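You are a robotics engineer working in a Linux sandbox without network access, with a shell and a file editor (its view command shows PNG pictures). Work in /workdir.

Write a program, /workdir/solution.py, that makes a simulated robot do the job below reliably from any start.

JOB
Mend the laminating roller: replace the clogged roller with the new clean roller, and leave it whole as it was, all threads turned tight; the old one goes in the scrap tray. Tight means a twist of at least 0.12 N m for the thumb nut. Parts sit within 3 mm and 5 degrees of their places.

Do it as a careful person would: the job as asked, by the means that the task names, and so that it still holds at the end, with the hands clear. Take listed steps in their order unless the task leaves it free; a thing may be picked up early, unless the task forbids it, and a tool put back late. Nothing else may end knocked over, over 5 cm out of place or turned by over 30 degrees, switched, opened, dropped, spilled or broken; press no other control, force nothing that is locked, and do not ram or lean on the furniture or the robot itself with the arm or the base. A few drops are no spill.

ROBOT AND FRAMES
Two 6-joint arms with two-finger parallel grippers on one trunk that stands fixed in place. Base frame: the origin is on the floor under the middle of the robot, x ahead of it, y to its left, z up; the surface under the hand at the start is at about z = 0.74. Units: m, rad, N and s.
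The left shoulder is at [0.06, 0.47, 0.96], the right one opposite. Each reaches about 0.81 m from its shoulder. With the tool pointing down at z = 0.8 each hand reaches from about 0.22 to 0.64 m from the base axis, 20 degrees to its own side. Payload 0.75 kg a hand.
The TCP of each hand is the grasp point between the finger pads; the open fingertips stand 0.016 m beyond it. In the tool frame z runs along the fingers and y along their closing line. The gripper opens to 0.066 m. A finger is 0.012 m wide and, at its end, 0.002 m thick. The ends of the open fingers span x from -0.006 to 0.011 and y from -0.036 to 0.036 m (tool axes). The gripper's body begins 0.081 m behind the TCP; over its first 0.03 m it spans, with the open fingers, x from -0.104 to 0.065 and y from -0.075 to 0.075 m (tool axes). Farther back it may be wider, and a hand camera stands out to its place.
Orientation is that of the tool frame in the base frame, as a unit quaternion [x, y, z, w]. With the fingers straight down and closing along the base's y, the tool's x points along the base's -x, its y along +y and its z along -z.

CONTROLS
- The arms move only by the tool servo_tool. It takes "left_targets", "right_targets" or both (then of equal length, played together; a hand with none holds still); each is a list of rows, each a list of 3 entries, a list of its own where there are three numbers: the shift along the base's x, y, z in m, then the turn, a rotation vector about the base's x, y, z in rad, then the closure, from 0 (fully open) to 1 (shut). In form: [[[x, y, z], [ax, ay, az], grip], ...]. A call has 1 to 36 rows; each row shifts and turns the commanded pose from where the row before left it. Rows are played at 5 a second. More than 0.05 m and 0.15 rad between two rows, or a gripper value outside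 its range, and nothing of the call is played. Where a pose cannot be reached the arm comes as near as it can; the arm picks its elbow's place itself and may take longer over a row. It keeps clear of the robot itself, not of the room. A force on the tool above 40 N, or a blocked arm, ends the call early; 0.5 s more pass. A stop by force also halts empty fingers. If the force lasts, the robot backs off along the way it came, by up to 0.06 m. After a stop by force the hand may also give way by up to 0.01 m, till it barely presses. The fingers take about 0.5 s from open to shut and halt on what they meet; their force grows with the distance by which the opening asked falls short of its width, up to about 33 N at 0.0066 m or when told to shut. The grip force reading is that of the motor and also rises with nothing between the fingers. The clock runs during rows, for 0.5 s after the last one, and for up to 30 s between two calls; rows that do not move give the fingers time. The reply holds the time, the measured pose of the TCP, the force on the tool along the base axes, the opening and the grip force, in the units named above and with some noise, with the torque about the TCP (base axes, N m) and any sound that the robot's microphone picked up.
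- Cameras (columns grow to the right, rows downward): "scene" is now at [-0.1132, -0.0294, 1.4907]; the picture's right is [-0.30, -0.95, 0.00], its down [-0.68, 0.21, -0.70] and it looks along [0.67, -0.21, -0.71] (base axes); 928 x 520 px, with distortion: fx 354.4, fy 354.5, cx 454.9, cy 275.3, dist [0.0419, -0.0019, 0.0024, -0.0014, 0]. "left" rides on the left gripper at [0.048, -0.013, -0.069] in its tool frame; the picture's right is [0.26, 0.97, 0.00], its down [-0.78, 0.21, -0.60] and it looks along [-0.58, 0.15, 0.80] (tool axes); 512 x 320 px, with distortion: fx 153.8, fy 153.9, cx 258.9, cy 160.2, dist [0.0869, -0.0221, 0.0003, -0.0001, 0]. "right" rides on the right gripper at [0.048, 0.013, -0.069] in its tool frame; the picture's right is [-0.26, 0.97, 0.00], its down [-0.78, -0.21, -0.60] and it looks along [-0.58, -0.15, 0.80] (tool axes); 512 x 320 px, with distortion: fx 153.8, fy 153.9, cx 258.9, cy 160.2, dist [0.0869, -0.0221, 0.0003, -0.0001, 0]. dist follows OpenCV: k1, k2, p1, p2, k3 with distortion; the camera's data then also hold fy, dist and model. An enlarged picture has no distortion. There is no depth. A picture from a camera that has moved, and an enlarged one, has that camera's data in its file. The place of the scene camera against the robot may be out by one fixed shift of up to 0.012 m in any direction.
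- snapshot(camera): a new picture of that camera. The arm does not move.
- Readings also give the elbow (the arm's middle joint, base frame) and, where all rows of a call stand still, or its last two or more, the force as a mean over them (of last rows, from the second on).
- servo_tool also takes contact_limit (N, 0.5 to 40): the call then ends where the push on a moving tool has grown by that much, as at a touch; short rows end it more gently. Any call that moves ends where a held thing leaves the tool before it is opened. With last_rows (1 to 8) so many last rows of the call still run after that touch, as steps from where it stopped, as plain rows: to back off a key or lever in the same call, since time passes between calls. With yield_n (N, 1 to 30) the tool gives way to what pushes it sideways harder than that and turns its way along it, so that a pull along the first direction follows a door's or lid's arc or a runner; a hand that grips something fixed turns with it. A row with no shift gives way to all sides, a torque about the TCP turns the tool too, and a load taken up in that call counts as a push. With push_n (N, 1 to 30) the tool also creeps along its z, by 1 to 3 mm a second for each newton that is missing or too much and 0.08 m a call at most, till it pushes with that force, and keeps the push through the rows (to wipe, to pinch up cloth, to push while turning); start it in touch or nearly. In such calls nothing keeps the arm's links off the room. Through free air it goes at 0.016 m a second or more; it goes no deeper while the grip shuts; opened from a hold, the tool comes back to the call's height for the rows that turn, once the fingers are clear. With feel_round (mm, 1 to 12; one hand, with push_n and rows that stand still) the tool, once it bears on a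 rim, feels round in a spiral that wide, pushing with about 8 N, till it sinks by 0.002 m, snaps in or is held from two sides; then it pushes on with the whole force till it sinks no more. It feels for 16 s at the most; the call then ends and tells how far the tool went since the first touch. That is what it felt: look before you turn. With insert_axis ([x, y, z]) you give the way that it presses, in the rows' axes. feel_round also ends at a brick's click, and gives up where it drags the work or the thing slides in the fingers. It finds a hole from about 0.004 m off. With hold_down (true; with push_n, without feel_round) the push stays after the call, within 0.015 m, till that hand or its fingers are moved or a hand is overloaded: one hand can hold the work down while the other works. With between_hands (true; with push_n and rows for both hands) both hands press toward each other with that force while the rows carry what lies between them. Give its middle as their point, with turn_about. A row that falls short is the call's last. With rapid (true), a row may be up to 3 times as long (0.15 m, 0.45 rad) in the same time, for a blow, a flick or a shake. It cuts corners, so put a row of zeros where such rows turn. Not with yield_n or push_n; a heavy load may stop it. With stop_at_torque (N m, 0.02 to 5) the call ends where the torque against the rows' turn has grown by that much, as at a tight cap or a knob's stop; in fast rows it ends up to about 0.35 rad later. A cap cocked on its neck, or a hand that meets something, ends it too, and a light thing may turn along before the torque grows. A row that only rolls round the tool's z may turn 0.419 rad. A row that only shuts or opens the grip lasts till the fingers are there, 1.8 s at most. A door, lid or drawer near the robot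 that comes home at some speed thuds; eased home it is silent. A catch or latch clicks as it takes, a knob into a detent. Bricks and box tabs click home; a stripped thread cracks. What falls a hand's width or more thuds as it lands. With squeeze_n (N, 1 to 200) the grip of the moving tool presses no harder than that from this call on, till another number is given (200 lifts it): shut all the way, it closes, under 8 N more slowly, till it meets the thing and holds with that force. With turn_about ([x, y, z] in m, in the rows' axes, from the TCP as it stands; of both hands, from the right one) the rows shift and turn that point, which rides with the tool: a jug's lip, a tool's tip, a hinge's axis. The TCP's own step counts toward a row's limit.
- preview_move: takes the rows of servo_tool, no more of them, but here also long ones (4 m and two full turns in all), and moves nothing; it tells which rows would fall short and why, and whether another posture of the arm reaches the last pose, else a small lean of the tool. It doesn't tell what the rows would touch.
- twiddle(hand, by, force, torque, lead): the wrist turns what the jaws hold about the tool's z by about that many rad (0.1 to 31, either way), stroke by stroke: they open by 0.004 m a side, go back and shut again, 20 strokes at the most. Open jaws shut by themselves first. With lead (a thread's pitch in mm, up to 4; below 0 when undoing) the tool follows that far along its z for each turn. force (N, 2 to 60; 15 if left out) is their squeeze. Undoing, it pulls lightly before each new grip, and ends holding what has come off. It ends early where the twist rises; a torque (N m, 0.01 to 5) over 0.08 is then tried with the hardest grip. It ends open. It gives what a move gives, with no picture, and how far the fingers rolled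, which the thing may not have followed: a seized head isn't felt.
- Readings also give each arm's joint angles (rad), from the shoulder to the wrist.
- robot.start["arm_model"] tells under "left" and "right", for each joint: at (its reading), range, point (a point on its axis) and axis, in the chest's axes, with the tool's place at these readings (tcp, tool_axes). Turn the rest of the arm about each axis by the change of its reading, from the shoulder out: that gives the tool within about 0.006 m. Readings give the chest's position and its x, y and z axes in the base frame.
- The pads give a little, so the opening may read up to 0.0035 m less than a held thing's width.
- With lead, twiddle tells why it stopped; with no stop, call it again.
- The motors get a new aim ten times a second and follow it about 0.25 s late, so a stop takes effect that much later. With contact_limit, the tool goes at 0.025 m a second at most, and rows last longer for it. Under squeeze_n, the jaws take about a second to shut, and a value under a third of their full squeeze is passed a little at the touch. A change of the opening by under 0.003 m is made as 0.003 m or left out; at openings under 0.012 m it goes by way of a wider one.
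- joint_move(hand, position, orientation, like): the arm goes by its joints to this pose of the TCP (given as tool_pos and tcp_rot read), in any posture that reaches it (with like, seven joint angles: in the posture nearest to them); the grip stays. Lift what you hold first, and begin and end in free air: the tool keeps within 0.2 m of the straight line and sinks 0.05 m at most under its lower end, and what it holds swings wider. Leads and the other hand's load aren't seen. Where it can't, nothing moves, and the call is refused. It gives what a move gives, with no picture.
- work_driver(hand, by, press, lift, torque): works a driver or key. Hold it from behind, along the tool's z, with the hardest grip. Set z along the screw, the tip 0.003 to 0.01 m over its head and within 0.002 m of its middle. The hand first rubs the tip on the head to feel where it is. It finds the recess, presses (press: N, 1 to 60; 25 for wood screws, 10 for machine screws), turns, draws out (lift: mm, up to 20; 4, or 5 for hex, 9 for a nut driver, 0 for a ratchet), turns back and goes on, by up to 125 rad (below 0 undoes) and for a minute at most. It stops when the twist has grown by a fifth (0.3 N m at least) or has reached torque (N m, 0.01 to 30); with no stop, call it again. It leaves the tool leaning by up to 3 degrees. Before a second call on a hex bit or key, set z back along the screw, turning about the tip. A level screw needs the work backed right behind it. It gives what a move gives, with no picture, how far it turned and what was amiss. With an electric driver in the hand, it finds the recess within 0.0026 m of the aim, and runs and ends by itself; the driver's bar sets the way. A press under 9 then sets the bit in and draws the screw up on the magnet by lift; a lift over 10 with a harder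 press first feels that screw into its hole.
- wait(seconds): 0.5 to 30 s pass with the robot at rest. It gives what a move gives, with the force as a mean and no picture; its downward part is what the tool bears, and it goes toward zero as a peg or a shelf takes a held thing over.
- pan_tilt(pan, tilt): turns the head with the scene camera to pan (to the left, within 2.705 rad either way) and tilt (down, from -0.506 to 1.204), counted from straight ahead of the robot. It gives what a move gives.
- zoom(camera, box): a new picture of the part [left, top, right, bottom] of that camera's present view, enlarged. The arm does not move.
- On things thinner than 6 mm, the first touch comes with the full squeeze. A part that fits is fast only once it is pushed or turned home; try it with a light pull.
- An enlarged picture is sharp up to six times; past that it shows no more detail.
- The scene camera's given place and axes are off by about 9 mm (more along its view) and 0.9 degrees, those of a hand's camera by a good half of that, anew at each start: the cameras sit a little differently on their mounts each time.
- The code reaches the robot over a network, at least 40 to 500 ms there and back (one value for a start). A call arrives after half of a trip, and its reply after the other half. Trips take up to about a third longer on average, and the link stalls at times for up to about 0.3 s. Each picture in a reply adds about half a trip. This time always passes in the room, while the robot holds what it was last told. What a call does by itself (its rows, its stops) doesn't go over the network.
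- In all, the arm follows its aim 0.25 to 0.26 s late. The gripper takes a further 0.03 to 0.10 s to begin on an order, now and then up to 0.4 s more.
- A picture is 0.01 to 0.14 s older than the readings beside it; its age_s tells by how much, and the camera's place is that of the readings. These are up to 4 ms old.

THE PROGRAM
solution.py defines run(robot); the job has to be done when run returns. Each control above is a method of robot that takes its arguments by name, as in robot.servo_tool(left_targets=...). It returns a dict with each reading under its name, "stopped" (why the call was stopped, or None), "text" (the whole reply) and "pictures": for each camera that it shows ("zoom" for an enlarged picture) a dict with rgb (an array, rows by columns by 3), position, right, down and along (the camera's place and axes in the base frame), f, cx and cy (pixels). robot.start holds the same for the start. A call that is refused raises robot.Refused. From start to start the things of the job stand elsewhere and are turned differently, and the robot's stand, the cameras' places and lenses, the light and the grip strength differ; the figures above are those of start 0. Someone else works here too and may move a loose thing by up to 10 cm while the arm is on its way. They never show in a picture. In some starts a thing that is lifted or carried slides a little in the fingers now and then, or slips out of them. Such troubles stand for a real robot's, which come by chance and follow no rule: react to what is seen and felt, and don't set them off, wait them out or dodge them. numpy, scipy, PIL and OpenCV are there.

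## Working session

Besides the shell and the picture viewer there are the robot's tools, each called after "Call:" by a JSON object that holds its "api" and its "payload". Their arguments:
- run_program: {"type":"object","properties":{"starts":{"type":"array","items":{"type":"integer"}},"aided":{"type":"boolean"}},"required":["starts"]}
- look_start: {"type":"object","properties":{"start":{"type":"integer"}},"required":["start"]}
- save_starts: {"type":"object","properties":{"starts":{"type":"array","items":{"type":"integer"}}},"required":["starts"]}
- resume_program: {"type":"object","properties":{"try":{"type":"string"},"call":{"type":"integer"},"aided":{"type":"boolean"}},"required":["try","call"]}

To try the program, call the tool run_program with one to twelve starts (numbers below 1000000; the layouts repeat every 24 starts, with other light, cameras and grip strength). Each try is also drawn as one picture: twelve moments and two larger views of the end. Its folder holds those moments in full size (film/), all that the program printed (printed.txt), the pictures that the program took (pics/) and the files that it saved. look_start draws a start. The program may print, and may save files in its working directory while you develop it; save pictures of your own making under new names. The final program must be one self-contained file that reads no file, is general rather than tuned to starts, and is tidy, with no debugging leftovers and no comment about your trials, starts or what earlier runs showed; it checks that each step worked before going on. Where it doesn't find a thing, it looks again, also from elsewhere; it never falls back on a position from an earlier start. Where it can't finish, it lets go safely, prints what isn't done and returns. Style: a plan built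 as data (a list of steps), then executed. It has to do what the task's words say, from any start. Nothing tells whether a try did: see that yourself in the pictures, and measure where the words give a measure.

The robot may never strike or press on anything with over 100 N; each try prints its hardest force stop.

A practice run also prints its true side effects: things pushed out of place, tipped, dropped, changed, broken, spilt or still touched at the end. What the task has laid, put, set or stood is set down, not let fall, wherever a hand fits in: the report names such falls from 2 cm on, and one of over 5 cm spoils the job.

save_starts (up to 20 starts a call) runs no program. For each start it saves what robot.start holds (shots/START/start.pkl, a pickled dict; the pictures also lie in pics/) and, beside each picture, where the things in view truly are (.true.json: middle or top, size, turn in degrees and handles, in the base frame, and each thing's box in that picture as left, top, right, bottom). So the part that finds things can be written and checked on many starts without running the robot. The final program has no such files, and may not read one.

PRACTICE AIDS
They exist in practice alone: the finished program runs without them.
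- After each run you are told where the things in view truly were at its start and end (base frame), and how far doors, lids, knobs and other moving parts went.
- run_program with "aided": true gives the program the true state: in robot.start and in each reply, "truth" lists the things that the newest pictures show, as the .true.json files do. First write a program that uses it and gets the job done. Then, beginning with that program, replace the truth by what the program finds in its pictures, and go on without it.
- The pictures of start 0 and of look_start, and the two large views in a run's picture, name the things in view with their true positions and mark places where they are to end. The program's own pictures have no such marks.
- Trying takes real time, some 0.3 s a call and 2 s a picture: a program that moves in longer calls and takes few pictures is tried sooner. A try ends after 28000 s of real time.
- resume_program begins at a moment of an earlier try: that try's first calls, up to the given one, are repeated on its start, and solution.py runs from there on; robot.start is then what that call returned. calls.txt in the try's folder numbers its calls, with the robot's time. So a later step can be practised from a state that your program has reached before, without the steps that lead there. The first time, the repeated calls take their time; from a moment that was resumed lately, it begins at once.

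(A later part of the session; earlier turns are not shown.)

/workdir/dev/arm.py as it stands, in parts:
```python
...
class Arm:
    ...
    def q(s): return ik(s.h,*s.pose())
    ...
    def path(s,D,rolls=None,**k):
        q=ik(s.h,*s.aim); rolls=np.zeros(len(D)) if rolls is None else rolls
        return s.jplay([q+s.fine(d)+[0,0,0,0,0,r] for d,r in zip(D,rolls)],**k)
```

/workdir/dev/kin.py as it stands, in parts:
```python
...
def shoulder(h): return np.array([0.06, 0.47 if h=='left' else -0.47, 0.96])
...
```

```bash
cd /workdir; cat dev/e10.py; cat dev/e15.py; cat mont.py; ls runs shots; python -c "
import pickle
d=pickle.load(open('runs/023_start33/look.pkl','rb'))
for t in d['truth']: print(t)
print({k:(v if k!='rgb' else v.shape) for k,v in d['zoom'].items()})
"
```

```text
def run(robot):
    b=Bot(robot); np.set_printoptions(precision=1)
    h,m,N,a,R,aim,sag,N0,yaw=pickle.load(open('/workdir/runs/016_start1/state.pkl','rb'))
    A=Arm(b,h); A.aim=aim; A.sag=sag; A.grip=1.
    b.call('wait',seconds=0.5)
    P=np.array([0.427,-0.0346,0.8724]); R=A.pose()[1]; A.sag=A.q()-ik(h,*A.aim)
    u,v=across(a)
    for d in ((0,0),(0.0015,0),(0.003,0),(0.004,0),(0,0.002),(0,-0.003),(-0.003,0),(0,0.0045),(-0.002,-0.002)):
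        p=P+[d[0],d[1],0]
        A.move(p+a*0.008,R); A.settle(p+a*0.008,R,tol=0.0008); p0=A.pose()[0]; t0=b.last['clock']
        r=A.play([A.aim]*3,push_n=5,feel_round=5)
        print(np.array(d)*1000,'from',(p0-P)*1000,'to',(A.pose()[0]-P)*1000,b.last[h+'_ft_force'],'%.1f'%(r['clock']-t0),r['text'].split('\n')[21:])
        r=A.play([A.aim]*3); print('   after',(A.pose()[0]-P)*1000,b.last[h+'_ft_force'],b.truth(b.call('snapshot',camera='scene'))['thumb nut']['tilt'])
        A.aim=fk(h,A.q()-A.sag)
        A.move(p+a*0.016,R,step=0.004); print('   sag',A.sag*1000)
def run(robot):
    b=Bot(robot); out=[]; h='right'
    b.call('joint_move',hand='left',position=[0.33,0.47,1.12],orientation=Rot.from_matrix(DOWN).as_quat().tolist())
    b.call('pan_tilt',pan=0,tilt=0.88); sc=b.snap('scene'); A=Arm(b,h); A.sync(np.array([0.33,-0.3,1.05]),DOWN)
    P=np.array([0.27,0.06,0.97]); v=unit(P-sc['position']); z=np.array([0,1.,0]); z=unit(z-v*(z@v)); R=np.c_[np.cross(v,z),v,z]
    if R[2,0]>0: R=R@Rz(np.pi)
    A.move(P,R); A.jaws(0.3)
    for a in (0,np.pi/2):
        A.roll(a); out.append((A.pose(),b.zoomat('scene',proj(sc,P-z*0.12),3.5)))
    A.roll(-np.pi/2)
    T=np.array([0.425,-0.16,0.80]); A.move(np.array([0.425,-0.42,0.95]),tool(0.3)); A.jaws(0)
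    out.append((None,b.zoomat('scene',proj(sc,T+[0,0.04,0]),6)))
    A.move(np.array([0.425,-0.30,0.87]),tool(1.2,0.6)); out.append((None,b.zoomat(h,(256,160),1)))
    pickle.dump(out,open('log.pkl','wb'))
import sys
from PIL import Image, ImageDraw
def mont(files, out, cols=2, w=None):
    ims=[Image.open(f).convert('RGB') for f in files]
    if w: ims=[i.resize((w,int(i.height*w/i.width)),Image.LANCZOS) for i in ims]
    W=max(i.width for i in ims); H=max(i.height for i in ims)
    rows=(len(ims)+cols-1)//cols
    M=Image.new('RGB',(W*cols,H*rows))
    for k,i in enumerate(ims):
        M.paste(i,((k%cols)*W,(k//cols)*H))
        ImageDraw.Draw(M).text(((k%cols)*W+3,(k//cols)*H+3),'/'.join(files[k].split('/')[-3::2]),fill=(255,255,0))
    M.save(out)
if __name__=='__main__':
    mont(sys.argv[4:],sys.argv[1],int(sys.argv[2]),int(sys.argv[3]) or None)
runs:
002_start1
004_start1
005_start1
006_start1
007_start1
007_start5
008_start0
008_start1
008_start10
008_start11
008_start12
008_start2
008_start3
008_start4
008_start5
008_start6
008_start7
008_start9
009_start5
010_start1
010_start3
010_start7
011_start1
012_start1
013_start1
013_start10
013_start5
014_start1
015_start1
015_start5
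016_start1
017_start1
018_start1
019_start1
020_start1
021_start1
022_start1
023_start24
023_start25
023_start26
023_start27
023_start28
023_start29
023_start30
023_start31
023_start32
023_start33
023_start34
023_start35
024_start1

shots:
0
1
10
11
12
13
14
15
16
17
18
19
2
20
21
22
23
3
4
5
6
7
8
9
{'name': 'clean roller', 'centre': [0.568, 0.041, 0.752], 'size': [0.025, 0.024, 0.075], 'yaw': 31.0, 'tilt': 90, 'foot_top_z': [0.735, 0.769]}
{'name': 'thumb nut', 'centre': [0.425, -0.03, 0.853], 'size': [0.024, 0.024, 0.014], 'yaw': -90.0, 'tilt': 0, 'foot_top_z': [0.846, 0.86]}
{'name': 'clogged roller', 'centre': [0.425, -0.03, 0.807], 'size': [0.025, 0.024, 0.075], 'yaw': -90.0, 'tilt': 0, 'foot_top_z': [0.77, 0.845]}
{'name': 'scrap', 'top': [0.394, 0.074, 0.744], 'size': [0.124, 0.094], 'yaw': -171.0}
{'name': 'rag', 'centre': [0.569, 0.599, 0.963], 'corners': [[0.724, 0.436, 0.964], [0.727, 0.76, 0.963], [0.404, 0.768, 0.964], [0.401, 0.445, 0.963]], 'top_z': 0.965, 'own_corners': [[0.404, 0.768, 0.964], [0.401, 0.445, 0.963], [0.724, 0.436, 0.964], [0.727, 0.76, 0.963]], 'lies_open': 1.0}
{'name': 'top tool chest drawer', 'centre': [0.469, 0.65, 0.872], 'handles': [[0.306, 0.65, 0.912]], 'moves': 'slides', 'axis': [-1.0, 0.0, 0.0], 'now': 0.0, 'shut_open': [0.0, 0.375]}
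{'name': 'silicone cup', 'centre': [0.305, -0.49, 0.77], 'size': [0.056, 0.056, 0.06], 'yaw': -90.0, 'tilt': 0, 'foot_top_z': [0.74, 0.8]}
{'name': 'vacuum gauge', 'centre': [0.303, -0.635, 0.776], 'size': [0.05, 0.05, 0.054], 'yaw': -90.0, 'tilt': 0, 'foot_top_z': [0.749, 0.803]}
{'name': 'gasket', 'centre': [0.465, -0.455, 0.749], 'size': [0.175, 0.175, 0.018], 'yaw': -90.0, 'tilt': 0, 'foot_top_z': [0.74, 0.758]}
{'name': 'second tool chest drawer', 'centre': [0.469, 0.65, 0.779], 'handles': [[0.306, 0.65, 0.819]], 'moves': 'slides', 'axis': [-1.0, 0.0, 0.0], 'now': 0.0, 'shut_open': [0.0, 0.375]}
{'name': 'vacuum pot', 'centre': [0.46, -0.66, 0.782], 'size': [0.162, 0.162, 0.085], 'yaw': -90.0, 'tilt': 0, 'foot_top_z': [0.74, 0.825]}
{'position': array([-1.1470e-01,  1.0000e-04,  1.4824e+00]), 'right': array([ 9.e-04, -1.e+00,  0.e+00]), 'down': array([-7.714e-01, -7.000e-04, -6.364e-01]), 'along': array([ 6.364e-01,  6.000e-04, -7.714e-01]), 'f': 1056.9, 'cx': 477.3, 'cy': 232.5, 'age_s': 0.04, 'rgb': (518, 928, 3)}
```

```bash
cd /workdir; python -c "
import pickle,cv2,numpy as np
ims=[pickle.load(open(f'runs/023_start{s}/look.pkl','rb'))['zoom']['rgb'] for s in (24,28,32,33)]
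print([i.shape for i in ims])
ims=[cv2.resize(i,(928,520)) for i in ims]
cv2.imwrite('/tmp/p.png',np.vstack([np.hstack(ims[:2]),np.hstack(ims[2:])])[:,:,::-1])
"
```

```text
[(518, 928, 3), (518, 928, 3), (518, 928, 3), (518, 928, 3)]
```

View /tmp/p.png

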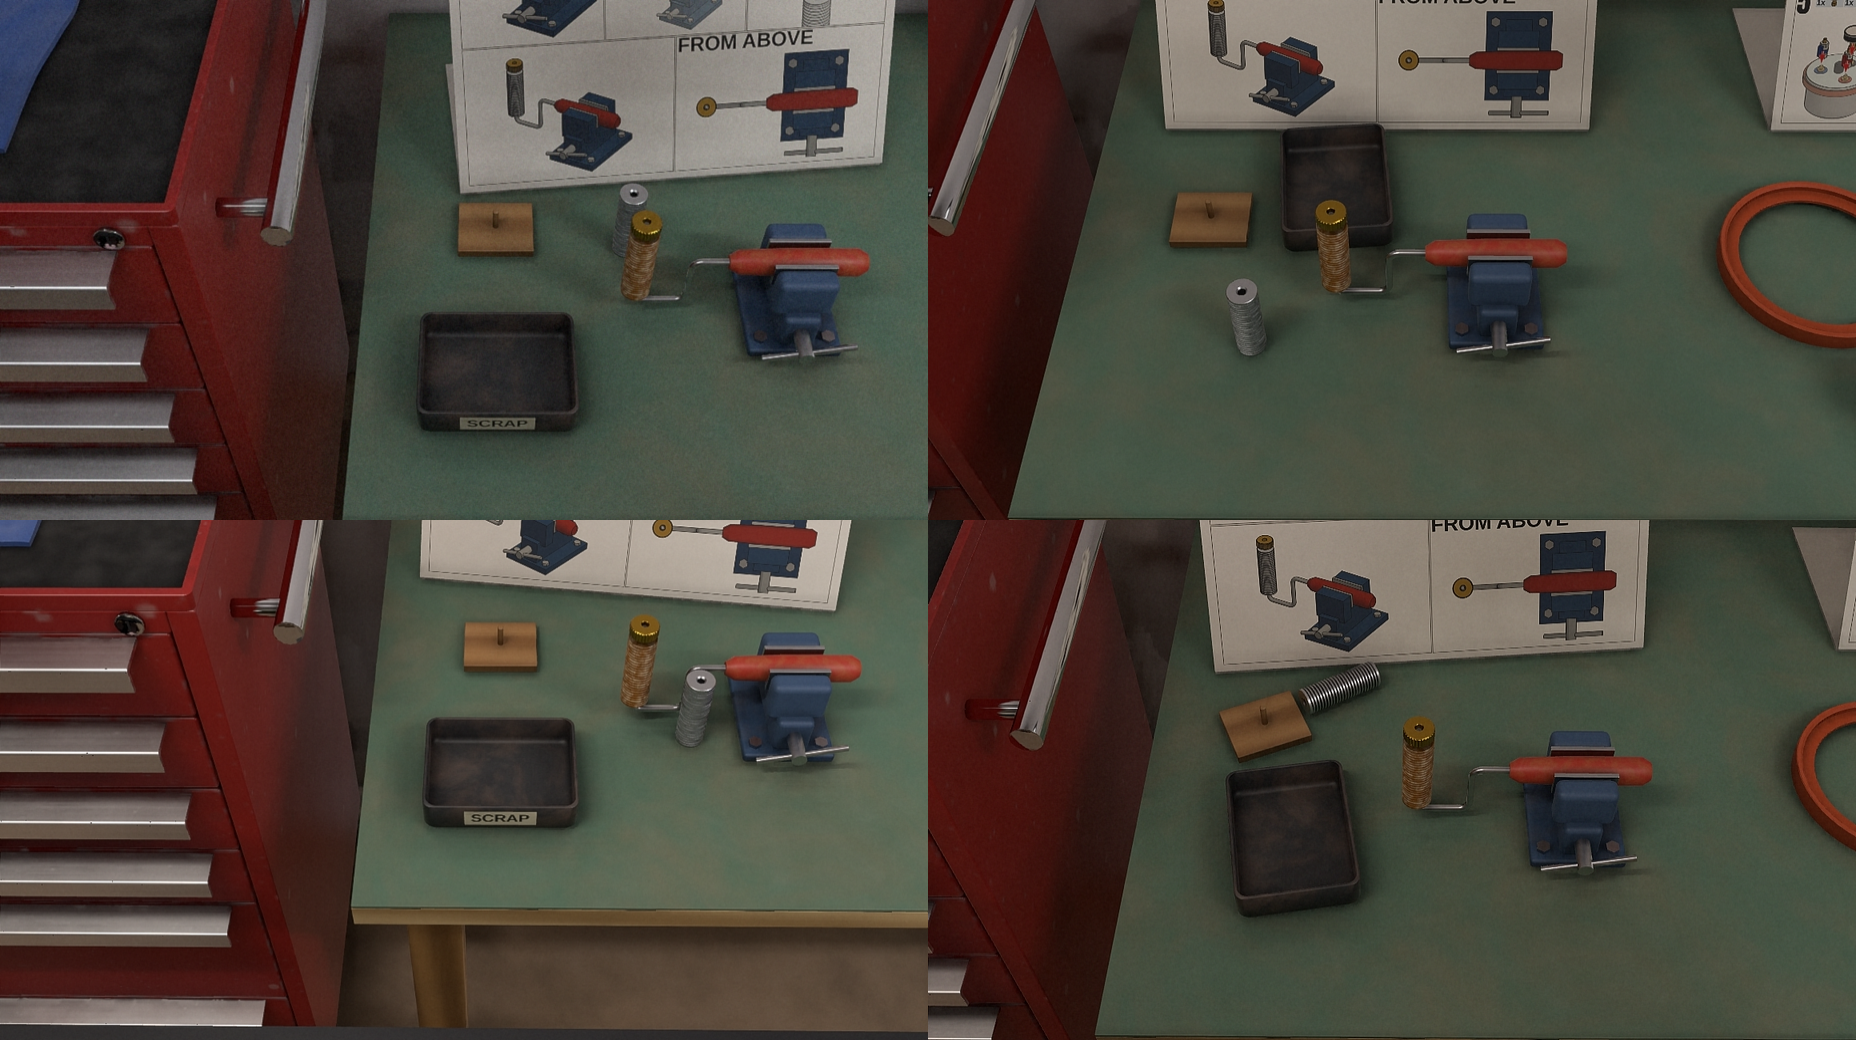

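```bash
cd /workdir
python -c "
import pickle,numpy as np
d=pickle.load(open('shots/3/start.pkl','rb'))
print(d.keys())
for h in ('left','right'):
  m=d['arm_model'][h]
  print(h,m.keys() if isinstance(m,dict) else '')
  print(m)
"; cat runs/023_start24/calls.txt | cut -c1-250; ls shots/3 shots/3/pics; python - <<'E'
import json
for s in (0,8,9):
  t=json.load(open(f'/workdir/shots/{s}/pics/000_scene.true.json'))
  t=t if isinstance(t,list) else t.get('things',t)
  print([ (x['name'],x.get('centre',x.get('top'))) for x in t])
E
```

```text
dict_keys(['stopped', 'text', 'clock', 'left_tool_pos', 'left_tcp_rot', 'left_ft_force', 'left_moment', 'left_gripper_width', 'left_finger_force', 'left_joint angles', 'left_elbow', 'right_tool_pos', 'right_tcp_rot', 'right_ft_force', 'right_moment', 'right_gripper_width', 'right_finger_force', 'right_joint angles', 'right_elbow', 'chest position', 'chest axes', 'head pan, tilt', 'pictures', 'arm_model'])
left dict_keys(['at', 'range', 'point', 'axis', 'slides', 'tcp', 'tool_axes'])
{'at': [0.85957, 0.01588, 0.0, 1.41965, 0.00017, 1.72596, 0.85608], 'range': [[-3.05433, 3.05433], [-1.81514, 1.22173], [0.0, 0.0], [0.03491, 3.10669], [-3.05433, 3.05433], [-1.8326, 2.19911], [-3.05433, 3.05433]], 'point': [[0.06, 0.47, -0.048], [0.06, 0.47, 0.0], [0.06, 0.47, 0.0], [0.102, 0.4213, 0.299], [0.2313, 0.2712, 0.326], [0.296, 0.1961, 0.3395], [0.2946, 0.1977, 0.2348]], 'axis': [[0.0, 0.0, -1.0], [0.7575, 0.6528, 0.0], [0.0, 0.0, 0.0], [0.7575, 0.6528, 0.0], [-0.6468, 0.7506, -0.1349], [0.7576, 0.6528, -0.0002], [0.013, -0.0149, 0.9998]], 'slides': [False, False, False, False, False, False, False], 'tcp': [0.2935, 0.1991, 0.1398], 'tool_axes': [[-0.9999, 0.0026, 0.0123], [0.0028, 0.9999, 0.0148], [-0.0122, 0.0149, -0.9998]]}
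right dict_keys(['at', 'range', 'point', 'axis', 'slides', 'tcp', 'tool_axes'])
{'at': [0.92694, 0.38013, 0.0, 1.21894, -0.00157, 1.56521, 0.92136], 'range': [[-3.05433, 3.05433], [-1.81514, 1.22173], [0.0, 0.0], [0.03491, 3.10669], [-3.05433, 3.05433], [-1.8326, 2.19911], [-3.05433, 3.05433]], 'point': [[0.06, -0.47, -0.0481], [0.06, -0.47, 0.0], [0.06, -0.47, 0.0], [0.16, -0.3367, 0.2565], [0.28, -0.1768, 0.2509], [0.34, -0.0969, 0.2481], [0.3387, -0.0989, 0.1433]], 'axis': [[0.0, 0.0, 1.0], [-0.7998, 0.6002, 0.0], [0.0, 0.0, 0.0], [-0.7998, 0.6002, 0.0], [0.6, 0.7995, -0.0281], [-0.7999, 0.6002, -0.0017], [-0.0122, -0.0191, -0.9997]], 'slides': [False, False, False, False, False, False, False], 'tcp': [0.3376, -0.1007, 0.0484], 'tool_axes': [[-0.9999, -0.0048, 0.0115], [-0.005, 0.9998, -0.019], [-0.0114, -0.019, -0.9998]]}
1 2.0 s joint_move
2 3.4 s joint_move
3 4.8 s pan_tilt
4 5.2 s snapshot
5 5.9 s zoom
shots/3:
pics
start.pkl

shots/3/pics:
000_left.json
000_left.png
000_left.true.json
000_right.json
000_right.png
000_right.true.json
000_scene.json
000_scene.png
000_scene.true.json
[('clean roller', [0.496, -0.131, 0.777]), ('thumb nut', [0.425, -0.13, 0.853]), ('clogged roller', [0.425, -0.13, 0.807]), ('scrap', [0.35, -0.01, 0.744]), ('scrap tray', [0.35, -0.01, 0.756]), ('roller leaflet', [0.677, -0.176, 0.873]), ('roller stand', [0.515, -0.01, 0.755]), ('gasket', [0.465, -0.555, 0.749]), ('silicone cup', [0.305, -0.59, 0.77])]
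[('clean roller', [0.504, -0.181, 0.777]), ('thumb nut', [0.525, -0.13, 0.853]), ('clogged roller', [0.525, -0.13, 0.807]), ('scrap', [0.45, -0.01, 0.744]), ('scrap tray', [0.45, -0.01, 0.756])]
[('clean roller', [0.568, 0.041, 0.752]), ('thumb nut', [0.425, -0.03, 0.853]), ('clogged roller', [0.425, -0.03, 0.807]), ('scrap', [0.394, 0.074, 0.744]), ('scrap tray', [0.394, 0.074, 0.756]), ('roller stand', [0.525, 0.108, 0.755]), ('roller leaflet', [0.708, -0.038, 0.873]), ('silicone cup', [0.305, -0.49, 0.77]), ('gasket', [0.465, -0.455, 0.749])]
```

```bash
mkdir -p /workdir/src; cd /workdir/src; cat > p1_geometry.py <<'E'
"""Replace the clogged roller of a laminating roller that is held in a vice.

The scene camera maps the bench, the hand cameras measure each part before and
after it is gripped, and a small planner picks grips that keep the hand clear
of everything else.  The job itself is the list PLAN at the end of the file.
"""
from collections import namedtuple
from itertools import product

import cv2
import numpy as np
from numpy.linalg import norm
from scipy.ndimage import map_coordinates
from scipy.spatial.transform import Rotation

# ------------------------------------------------------------------ the parts

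TABLE = 0.74            # height of the bench top
RADIUS = 0.0123         # of rollers and nut
ROLLER_LENGTH = 0.075
NUT_HEIGHT = 0.014
SEAT = 0.770            # height of the washer that a roller rests on
AXLE_TIP = 0.857
NUT_TOP = SEAT + ROLLER_LENGTH + 0.001 + NUT_HEIGHT
TRAY = np.array([0.130, 0.100, 0.032])
TRAY_FLOOR = TABLE + 0.004

X, Y, Z = np.eye(3)
Part = namedtuple("Part", "top axis")   # middle of the upper face, and the way it faces


class Trouble(Exception):
    """A step did not work; it may be tried again."""


# ------------------------------------------------------------------- geometry

def unit(v):
    return np.asarray(v, float) / norm(v)


def turn(vector):
    return Rotation.from_rotvec(np.array(vector, float)).as_matrix()


def turn_vector(matrix):
    return Rotation.from_matrix(matrix).as_rotvec()


def turn_y(angle):
    c, s = np.cos(angle), np.sin(angle)
    return np.array([[c, 0, s], [0, 1, 0], [-s, 0, c]])


def turn_z(angle):
    c, s = np.cos(angle), np.sin(angle)
    return np.array([[c, -s, 0], [s, c, 0], [0, 0, 1]])


def turn_between(a, b):
    """The smallest rotation that takes direction a to direction b."""
    w = np.cross(a, b)
    return turn(w / max(norm(w), 1e-12) * np.arctan2(norm(w), a @ b))


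def across(a):
    """Two unit vectors square to a and to each other."""
    u = unit(np.cross(a, X if abs(a[0]) < 0.8 else Y))
    return u, np.cross(a, u)


def level(v):
    return np.asarray(v) * [1, 1, 0]


def at_height(p, z):
    return np.array([p[0], p[1], z])


def heading(angle):
    return np.array([np.cos(angle), np.sin(angle), 0])


def grid(*axes):
    return np.stack(np.meshgrid(*axes, indexing="ij"), -1).reshape(-1, len(axes))


def span(reach, step):
    return np.arange(-round(reach / step), round(reach / step) + 1) * step


def tool(yaw, tilt=0.0):
    """Tool axes with the fingers down, swung forward by tilt toward the heading yaw."""
    return turn_z(yaw) @ turn_y(-tilt) @ np.diag([-1.0, 1.0, -1.0])


# ----------------------------------------------------------------- kinematics

SHOULDER = {"left": np.array([0.06, 0.47, 0.96]), "right": np.array([0.06, -0.47, 0.96])}
UPPER_ARM, ARM_BEND, FOREARM, HAND_LENGTH = 0.30594, 0.1974, 0.3, 0.1997
WRIST_REACH = 0.598


def forward(hand, q):
    upper = turn_z(q[0]) @ turn_y(q[1] + ARM_BEND)
    fore = turn_z(q[0]) @ turn_y(q[1] + q[2])
    rot = fore @ turn_z(q[3]) @ turn_y(q[4]) @ turn_z(q[5])
    return SHOULDER[hand] + UPPER_ARM * upper[:, 2] + FOREARM * fore[:, 2] + HAND_LENGTH * rot[:, 2], rot


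def wrist(hand, pos, rot):
    """The wrist's place as seen from the shoulder."""
    return pos - HAND_LENGTH * rot[:, 2] - SHOULDER[hand]


def inverse(hand, pos, rot):
    w = wrist(hand, pos, rot)
    cos = np.clip((w @ w - UPPER_ARM ** 2 - FOREARM ** 2) / (2 * UPPER_ARM * FOREARM), -1, 0.9995)
    bend = np.arccos(cos)
    waist = np.arctan2(w[1], w[0])
    lift = np.arctan2(norm(w[:2]), w[2]) - np.arctan2(FOREARM * np.sin(bend), UPPER_ARM + FOREARM * cos)
    m = (turn_z(waist) @ turn_y(lift + bend)).T @ rot
    return np.array([waist, lift - ARM_BEND, bend + ARM_BEND, np.arctan2(m[1, 2], m[0, 2]),
                     np.arccos(np.clip(m[2, 2], -1, 1)), np.arctan2(m[2, 1], -m[2, 0])])


def jacobian(hand, q):
    pos, rot = forward(hand, q)
    moved = [forward(hand, q + step) for step in 1e-6 * np.eye(6)]
    return np.array([np.r_[p - pos, turn_vector(r @ rot.T)] for p, r in moved]).T / 1e-6


def within_reach(hand, pos, rot):
    """The same place, drawn toward the shoulder as far as the arm's length demands."""
    w = wrist(hand, pos, rot)
    excess = norm(w[:2]) - np.sqrt(max(WRIST_REACH ** 2 - w[2] ** 2, 0))
    return pos - max(excess, 0) * unit(level(w))


E
cat > /tmp/col.py <<'E'
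import sys,pickle; sys.path.insert(0,'/workdir/src')
from p1_geometry import *
np.set_printoptions(precision=2,suppress=True,linewidth=200)
def proj(p, X):
    d = np.array(X)-p['position']
    return np.array([p['cx']+p['f']*(d@p['right'])/(d@p['along']), p['cy']+p['f']*(d@p['down'])/(d@p['along'])]).T
def feat(rgb):
    L=np.log(cv2.GaussianBlur(rgb.astype(np.float32),(0,0),1.5)+8)
    return np.dstack([L[...,0]-L[...,1],L[...,1]-L[...,2],L.mean(2)])
out={}
for s in range(24,36):
    d=pickle.load(open(f'/workdir/runs/023_start{s}/look.pkl','rb')); p=d['zoom']; T={t['name']:t for t in d['truth']}
    F=feat(p['rgb']); f=F.reshape(-1,3); g=f[(f[:,0]<-0.05)&(f[:,1]>-0.1)]; t=np.median(g,0); F=F-t
    N=np.array(T['thumb nut']['centre']); uv=proj(p,N)
    m=cv2.GaussianBlur(F[...,1],(0,0),6); u,v=uv.astype(int); w=m[v-45:v+45,u-45:u+45]; k=np.unravel_index(np.argmax(w),w.shape); off=np.array([k[1]-45,k[0]-45])-[0,4]
    print(s,'table',t,len(g)/len(f),'off',off)
    C=np.array(T['clean roller']['centre'])
    pts={'nut':N+[0,0,.004],'old':N-[0,0,.04],'clean':C,'cleantop':C+[0,0.008,.037],'handle':N+[0,-.09,-.04],'vice':N+[-.04,-.13,-.06],'tray':T['scrap']['top'],'table':N+[-.1,-.04,-.11],'leaf':N+[0.24,0.06,-.09]}
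    if 'roller stand' in T: pts['stand']=np.array(T['roller stand']['centre'])+[0,.02,0]
    for k,P in pts.items():
        u,v=(proj(p,P)+off).astype(int); q=F[v-6:v+7,u-6:u+7].reshape(-1,3)
        if len(q): out.setdefault(k,[]).append(np.r_[np.median(q,0),q.std(0)])
    out.setdefault('green',[]).append(np.r_[np.percentile(g-t,2,axis=0),np.percentile(g-t,98,axis=0)])
    if s in(24,32): cv2.imwrite(f'/tmp/f{s}.png',np.vstack([np.clip(128+F[...,0]*160,0,255),np.clip(128+F[...,1]*250,0,255)]))
for k,v in out.items(): v=np.array(v); print(k,'med',np.median(v,0),'min',v.min(0)[:3],'max',v.max(0)[:3])
E
python /tmp/col.py; cd /workdir; python mont.py /tmp/p.png 2 800 /tmp/f24.png /tmp/f32.png
```

```text
24 table [-0.15  0.15  4.4 ] 0.3548711889229131 off [ 3 11]
25 table [-0.16  0.14  4.42] 0.48894329982692053 off [-18  12]
26 table [-0.13  0.17  4.55] 0.5175846258820397 off [  9 -18]
27 table [-0.09  0.24  4.36] 0.35745906004526695 off [-25  -4]
28 table [-0.12  0.19  4.37] 0.5708752163493542 off [16  3]
29 table [-0.14  0.16  4.45] 0.503401261483158 off [  8 -25]
30 table [-0.08  0.22  4.42] 0.2166988416988417 off [16  4]
31 table [-0.13  0.16  4.4 ] 0.3801154140593796 off [-13 -12]
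32 table [-0.12  0.19  4.56] 0.28317010051923847 off [ 12 -13]
33 table [-0.11  0.2   4.33] 0.4505600119824258 off [-24  -3]
34 table [-0.12  0.17  4.39] 0.42031478831047797 off [2 1]
35 table [-0.18  0.12  4.49] 0.49137931034482757 off [24 13]
nut med [ 0.43  0.74 -0.24  0.02  0.16  0.16] min [ 0.42  0.69 -0.28] max [ 0.45  0.78 -0.2 ]
old med [ 0.43  0.26 -0.13  0.04  0.07  0.1 ] min [ 0.42  0.23 -0.15] max [ 0.46  0.27 -0.1 ]
clean med [ 0.11 -0.13 -0.17  0.01  0.01  0.04] min [ 0.09 -0.18 -0.75] max [0.36 0.78 0.11]
cleantop med [ 0.17 -0.15  0.32  0.03  0.05  0.17] min [ 0.09 -0.18  0.03] max [ 0.2  -0.04  0.41]
handle med [ 0.88  0.03 -0.02  0.07  0.06  0.09] min [ 0.85  0.01 -0.09] max [ 0.92  0.05 -0.  ]
vice med [-0.1  -0.42 -0.51  0.01  0.01  0.07] min [-0.12 -0.43 -0.58] max [-0.07 -0.42 -0.44]
tray med [ 0.19 -0.17 -0.5   0.02  0.01  0.03] min [ 0.18 -0.17 -0.62] max [ 0.21 -0.15 -0.46]
table med [ 0.01  0.01 -0.    0.02  0.01  0.01] min [-0.01 -0.18 -0.72] max [0.23 0.01 0.05]
leaf med [ 0.13 -0.29 -0.4   0.09  0.04  0.09] min [-0.09 -0.37 -0.55] max [ 0.46 -0.09  0.61]
green med [-0.07 -0.03 -0.43  0.07  0.02  0.08] min [-0.07 -0.05 -0.5 ] max [-0.04 -0.02 -0.4 ][ WARN:0@0.308] global loadsave.cpp:1063 imwrite_ Unsupported depth image for selected encoder is fallbacked to CV_8U.
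```

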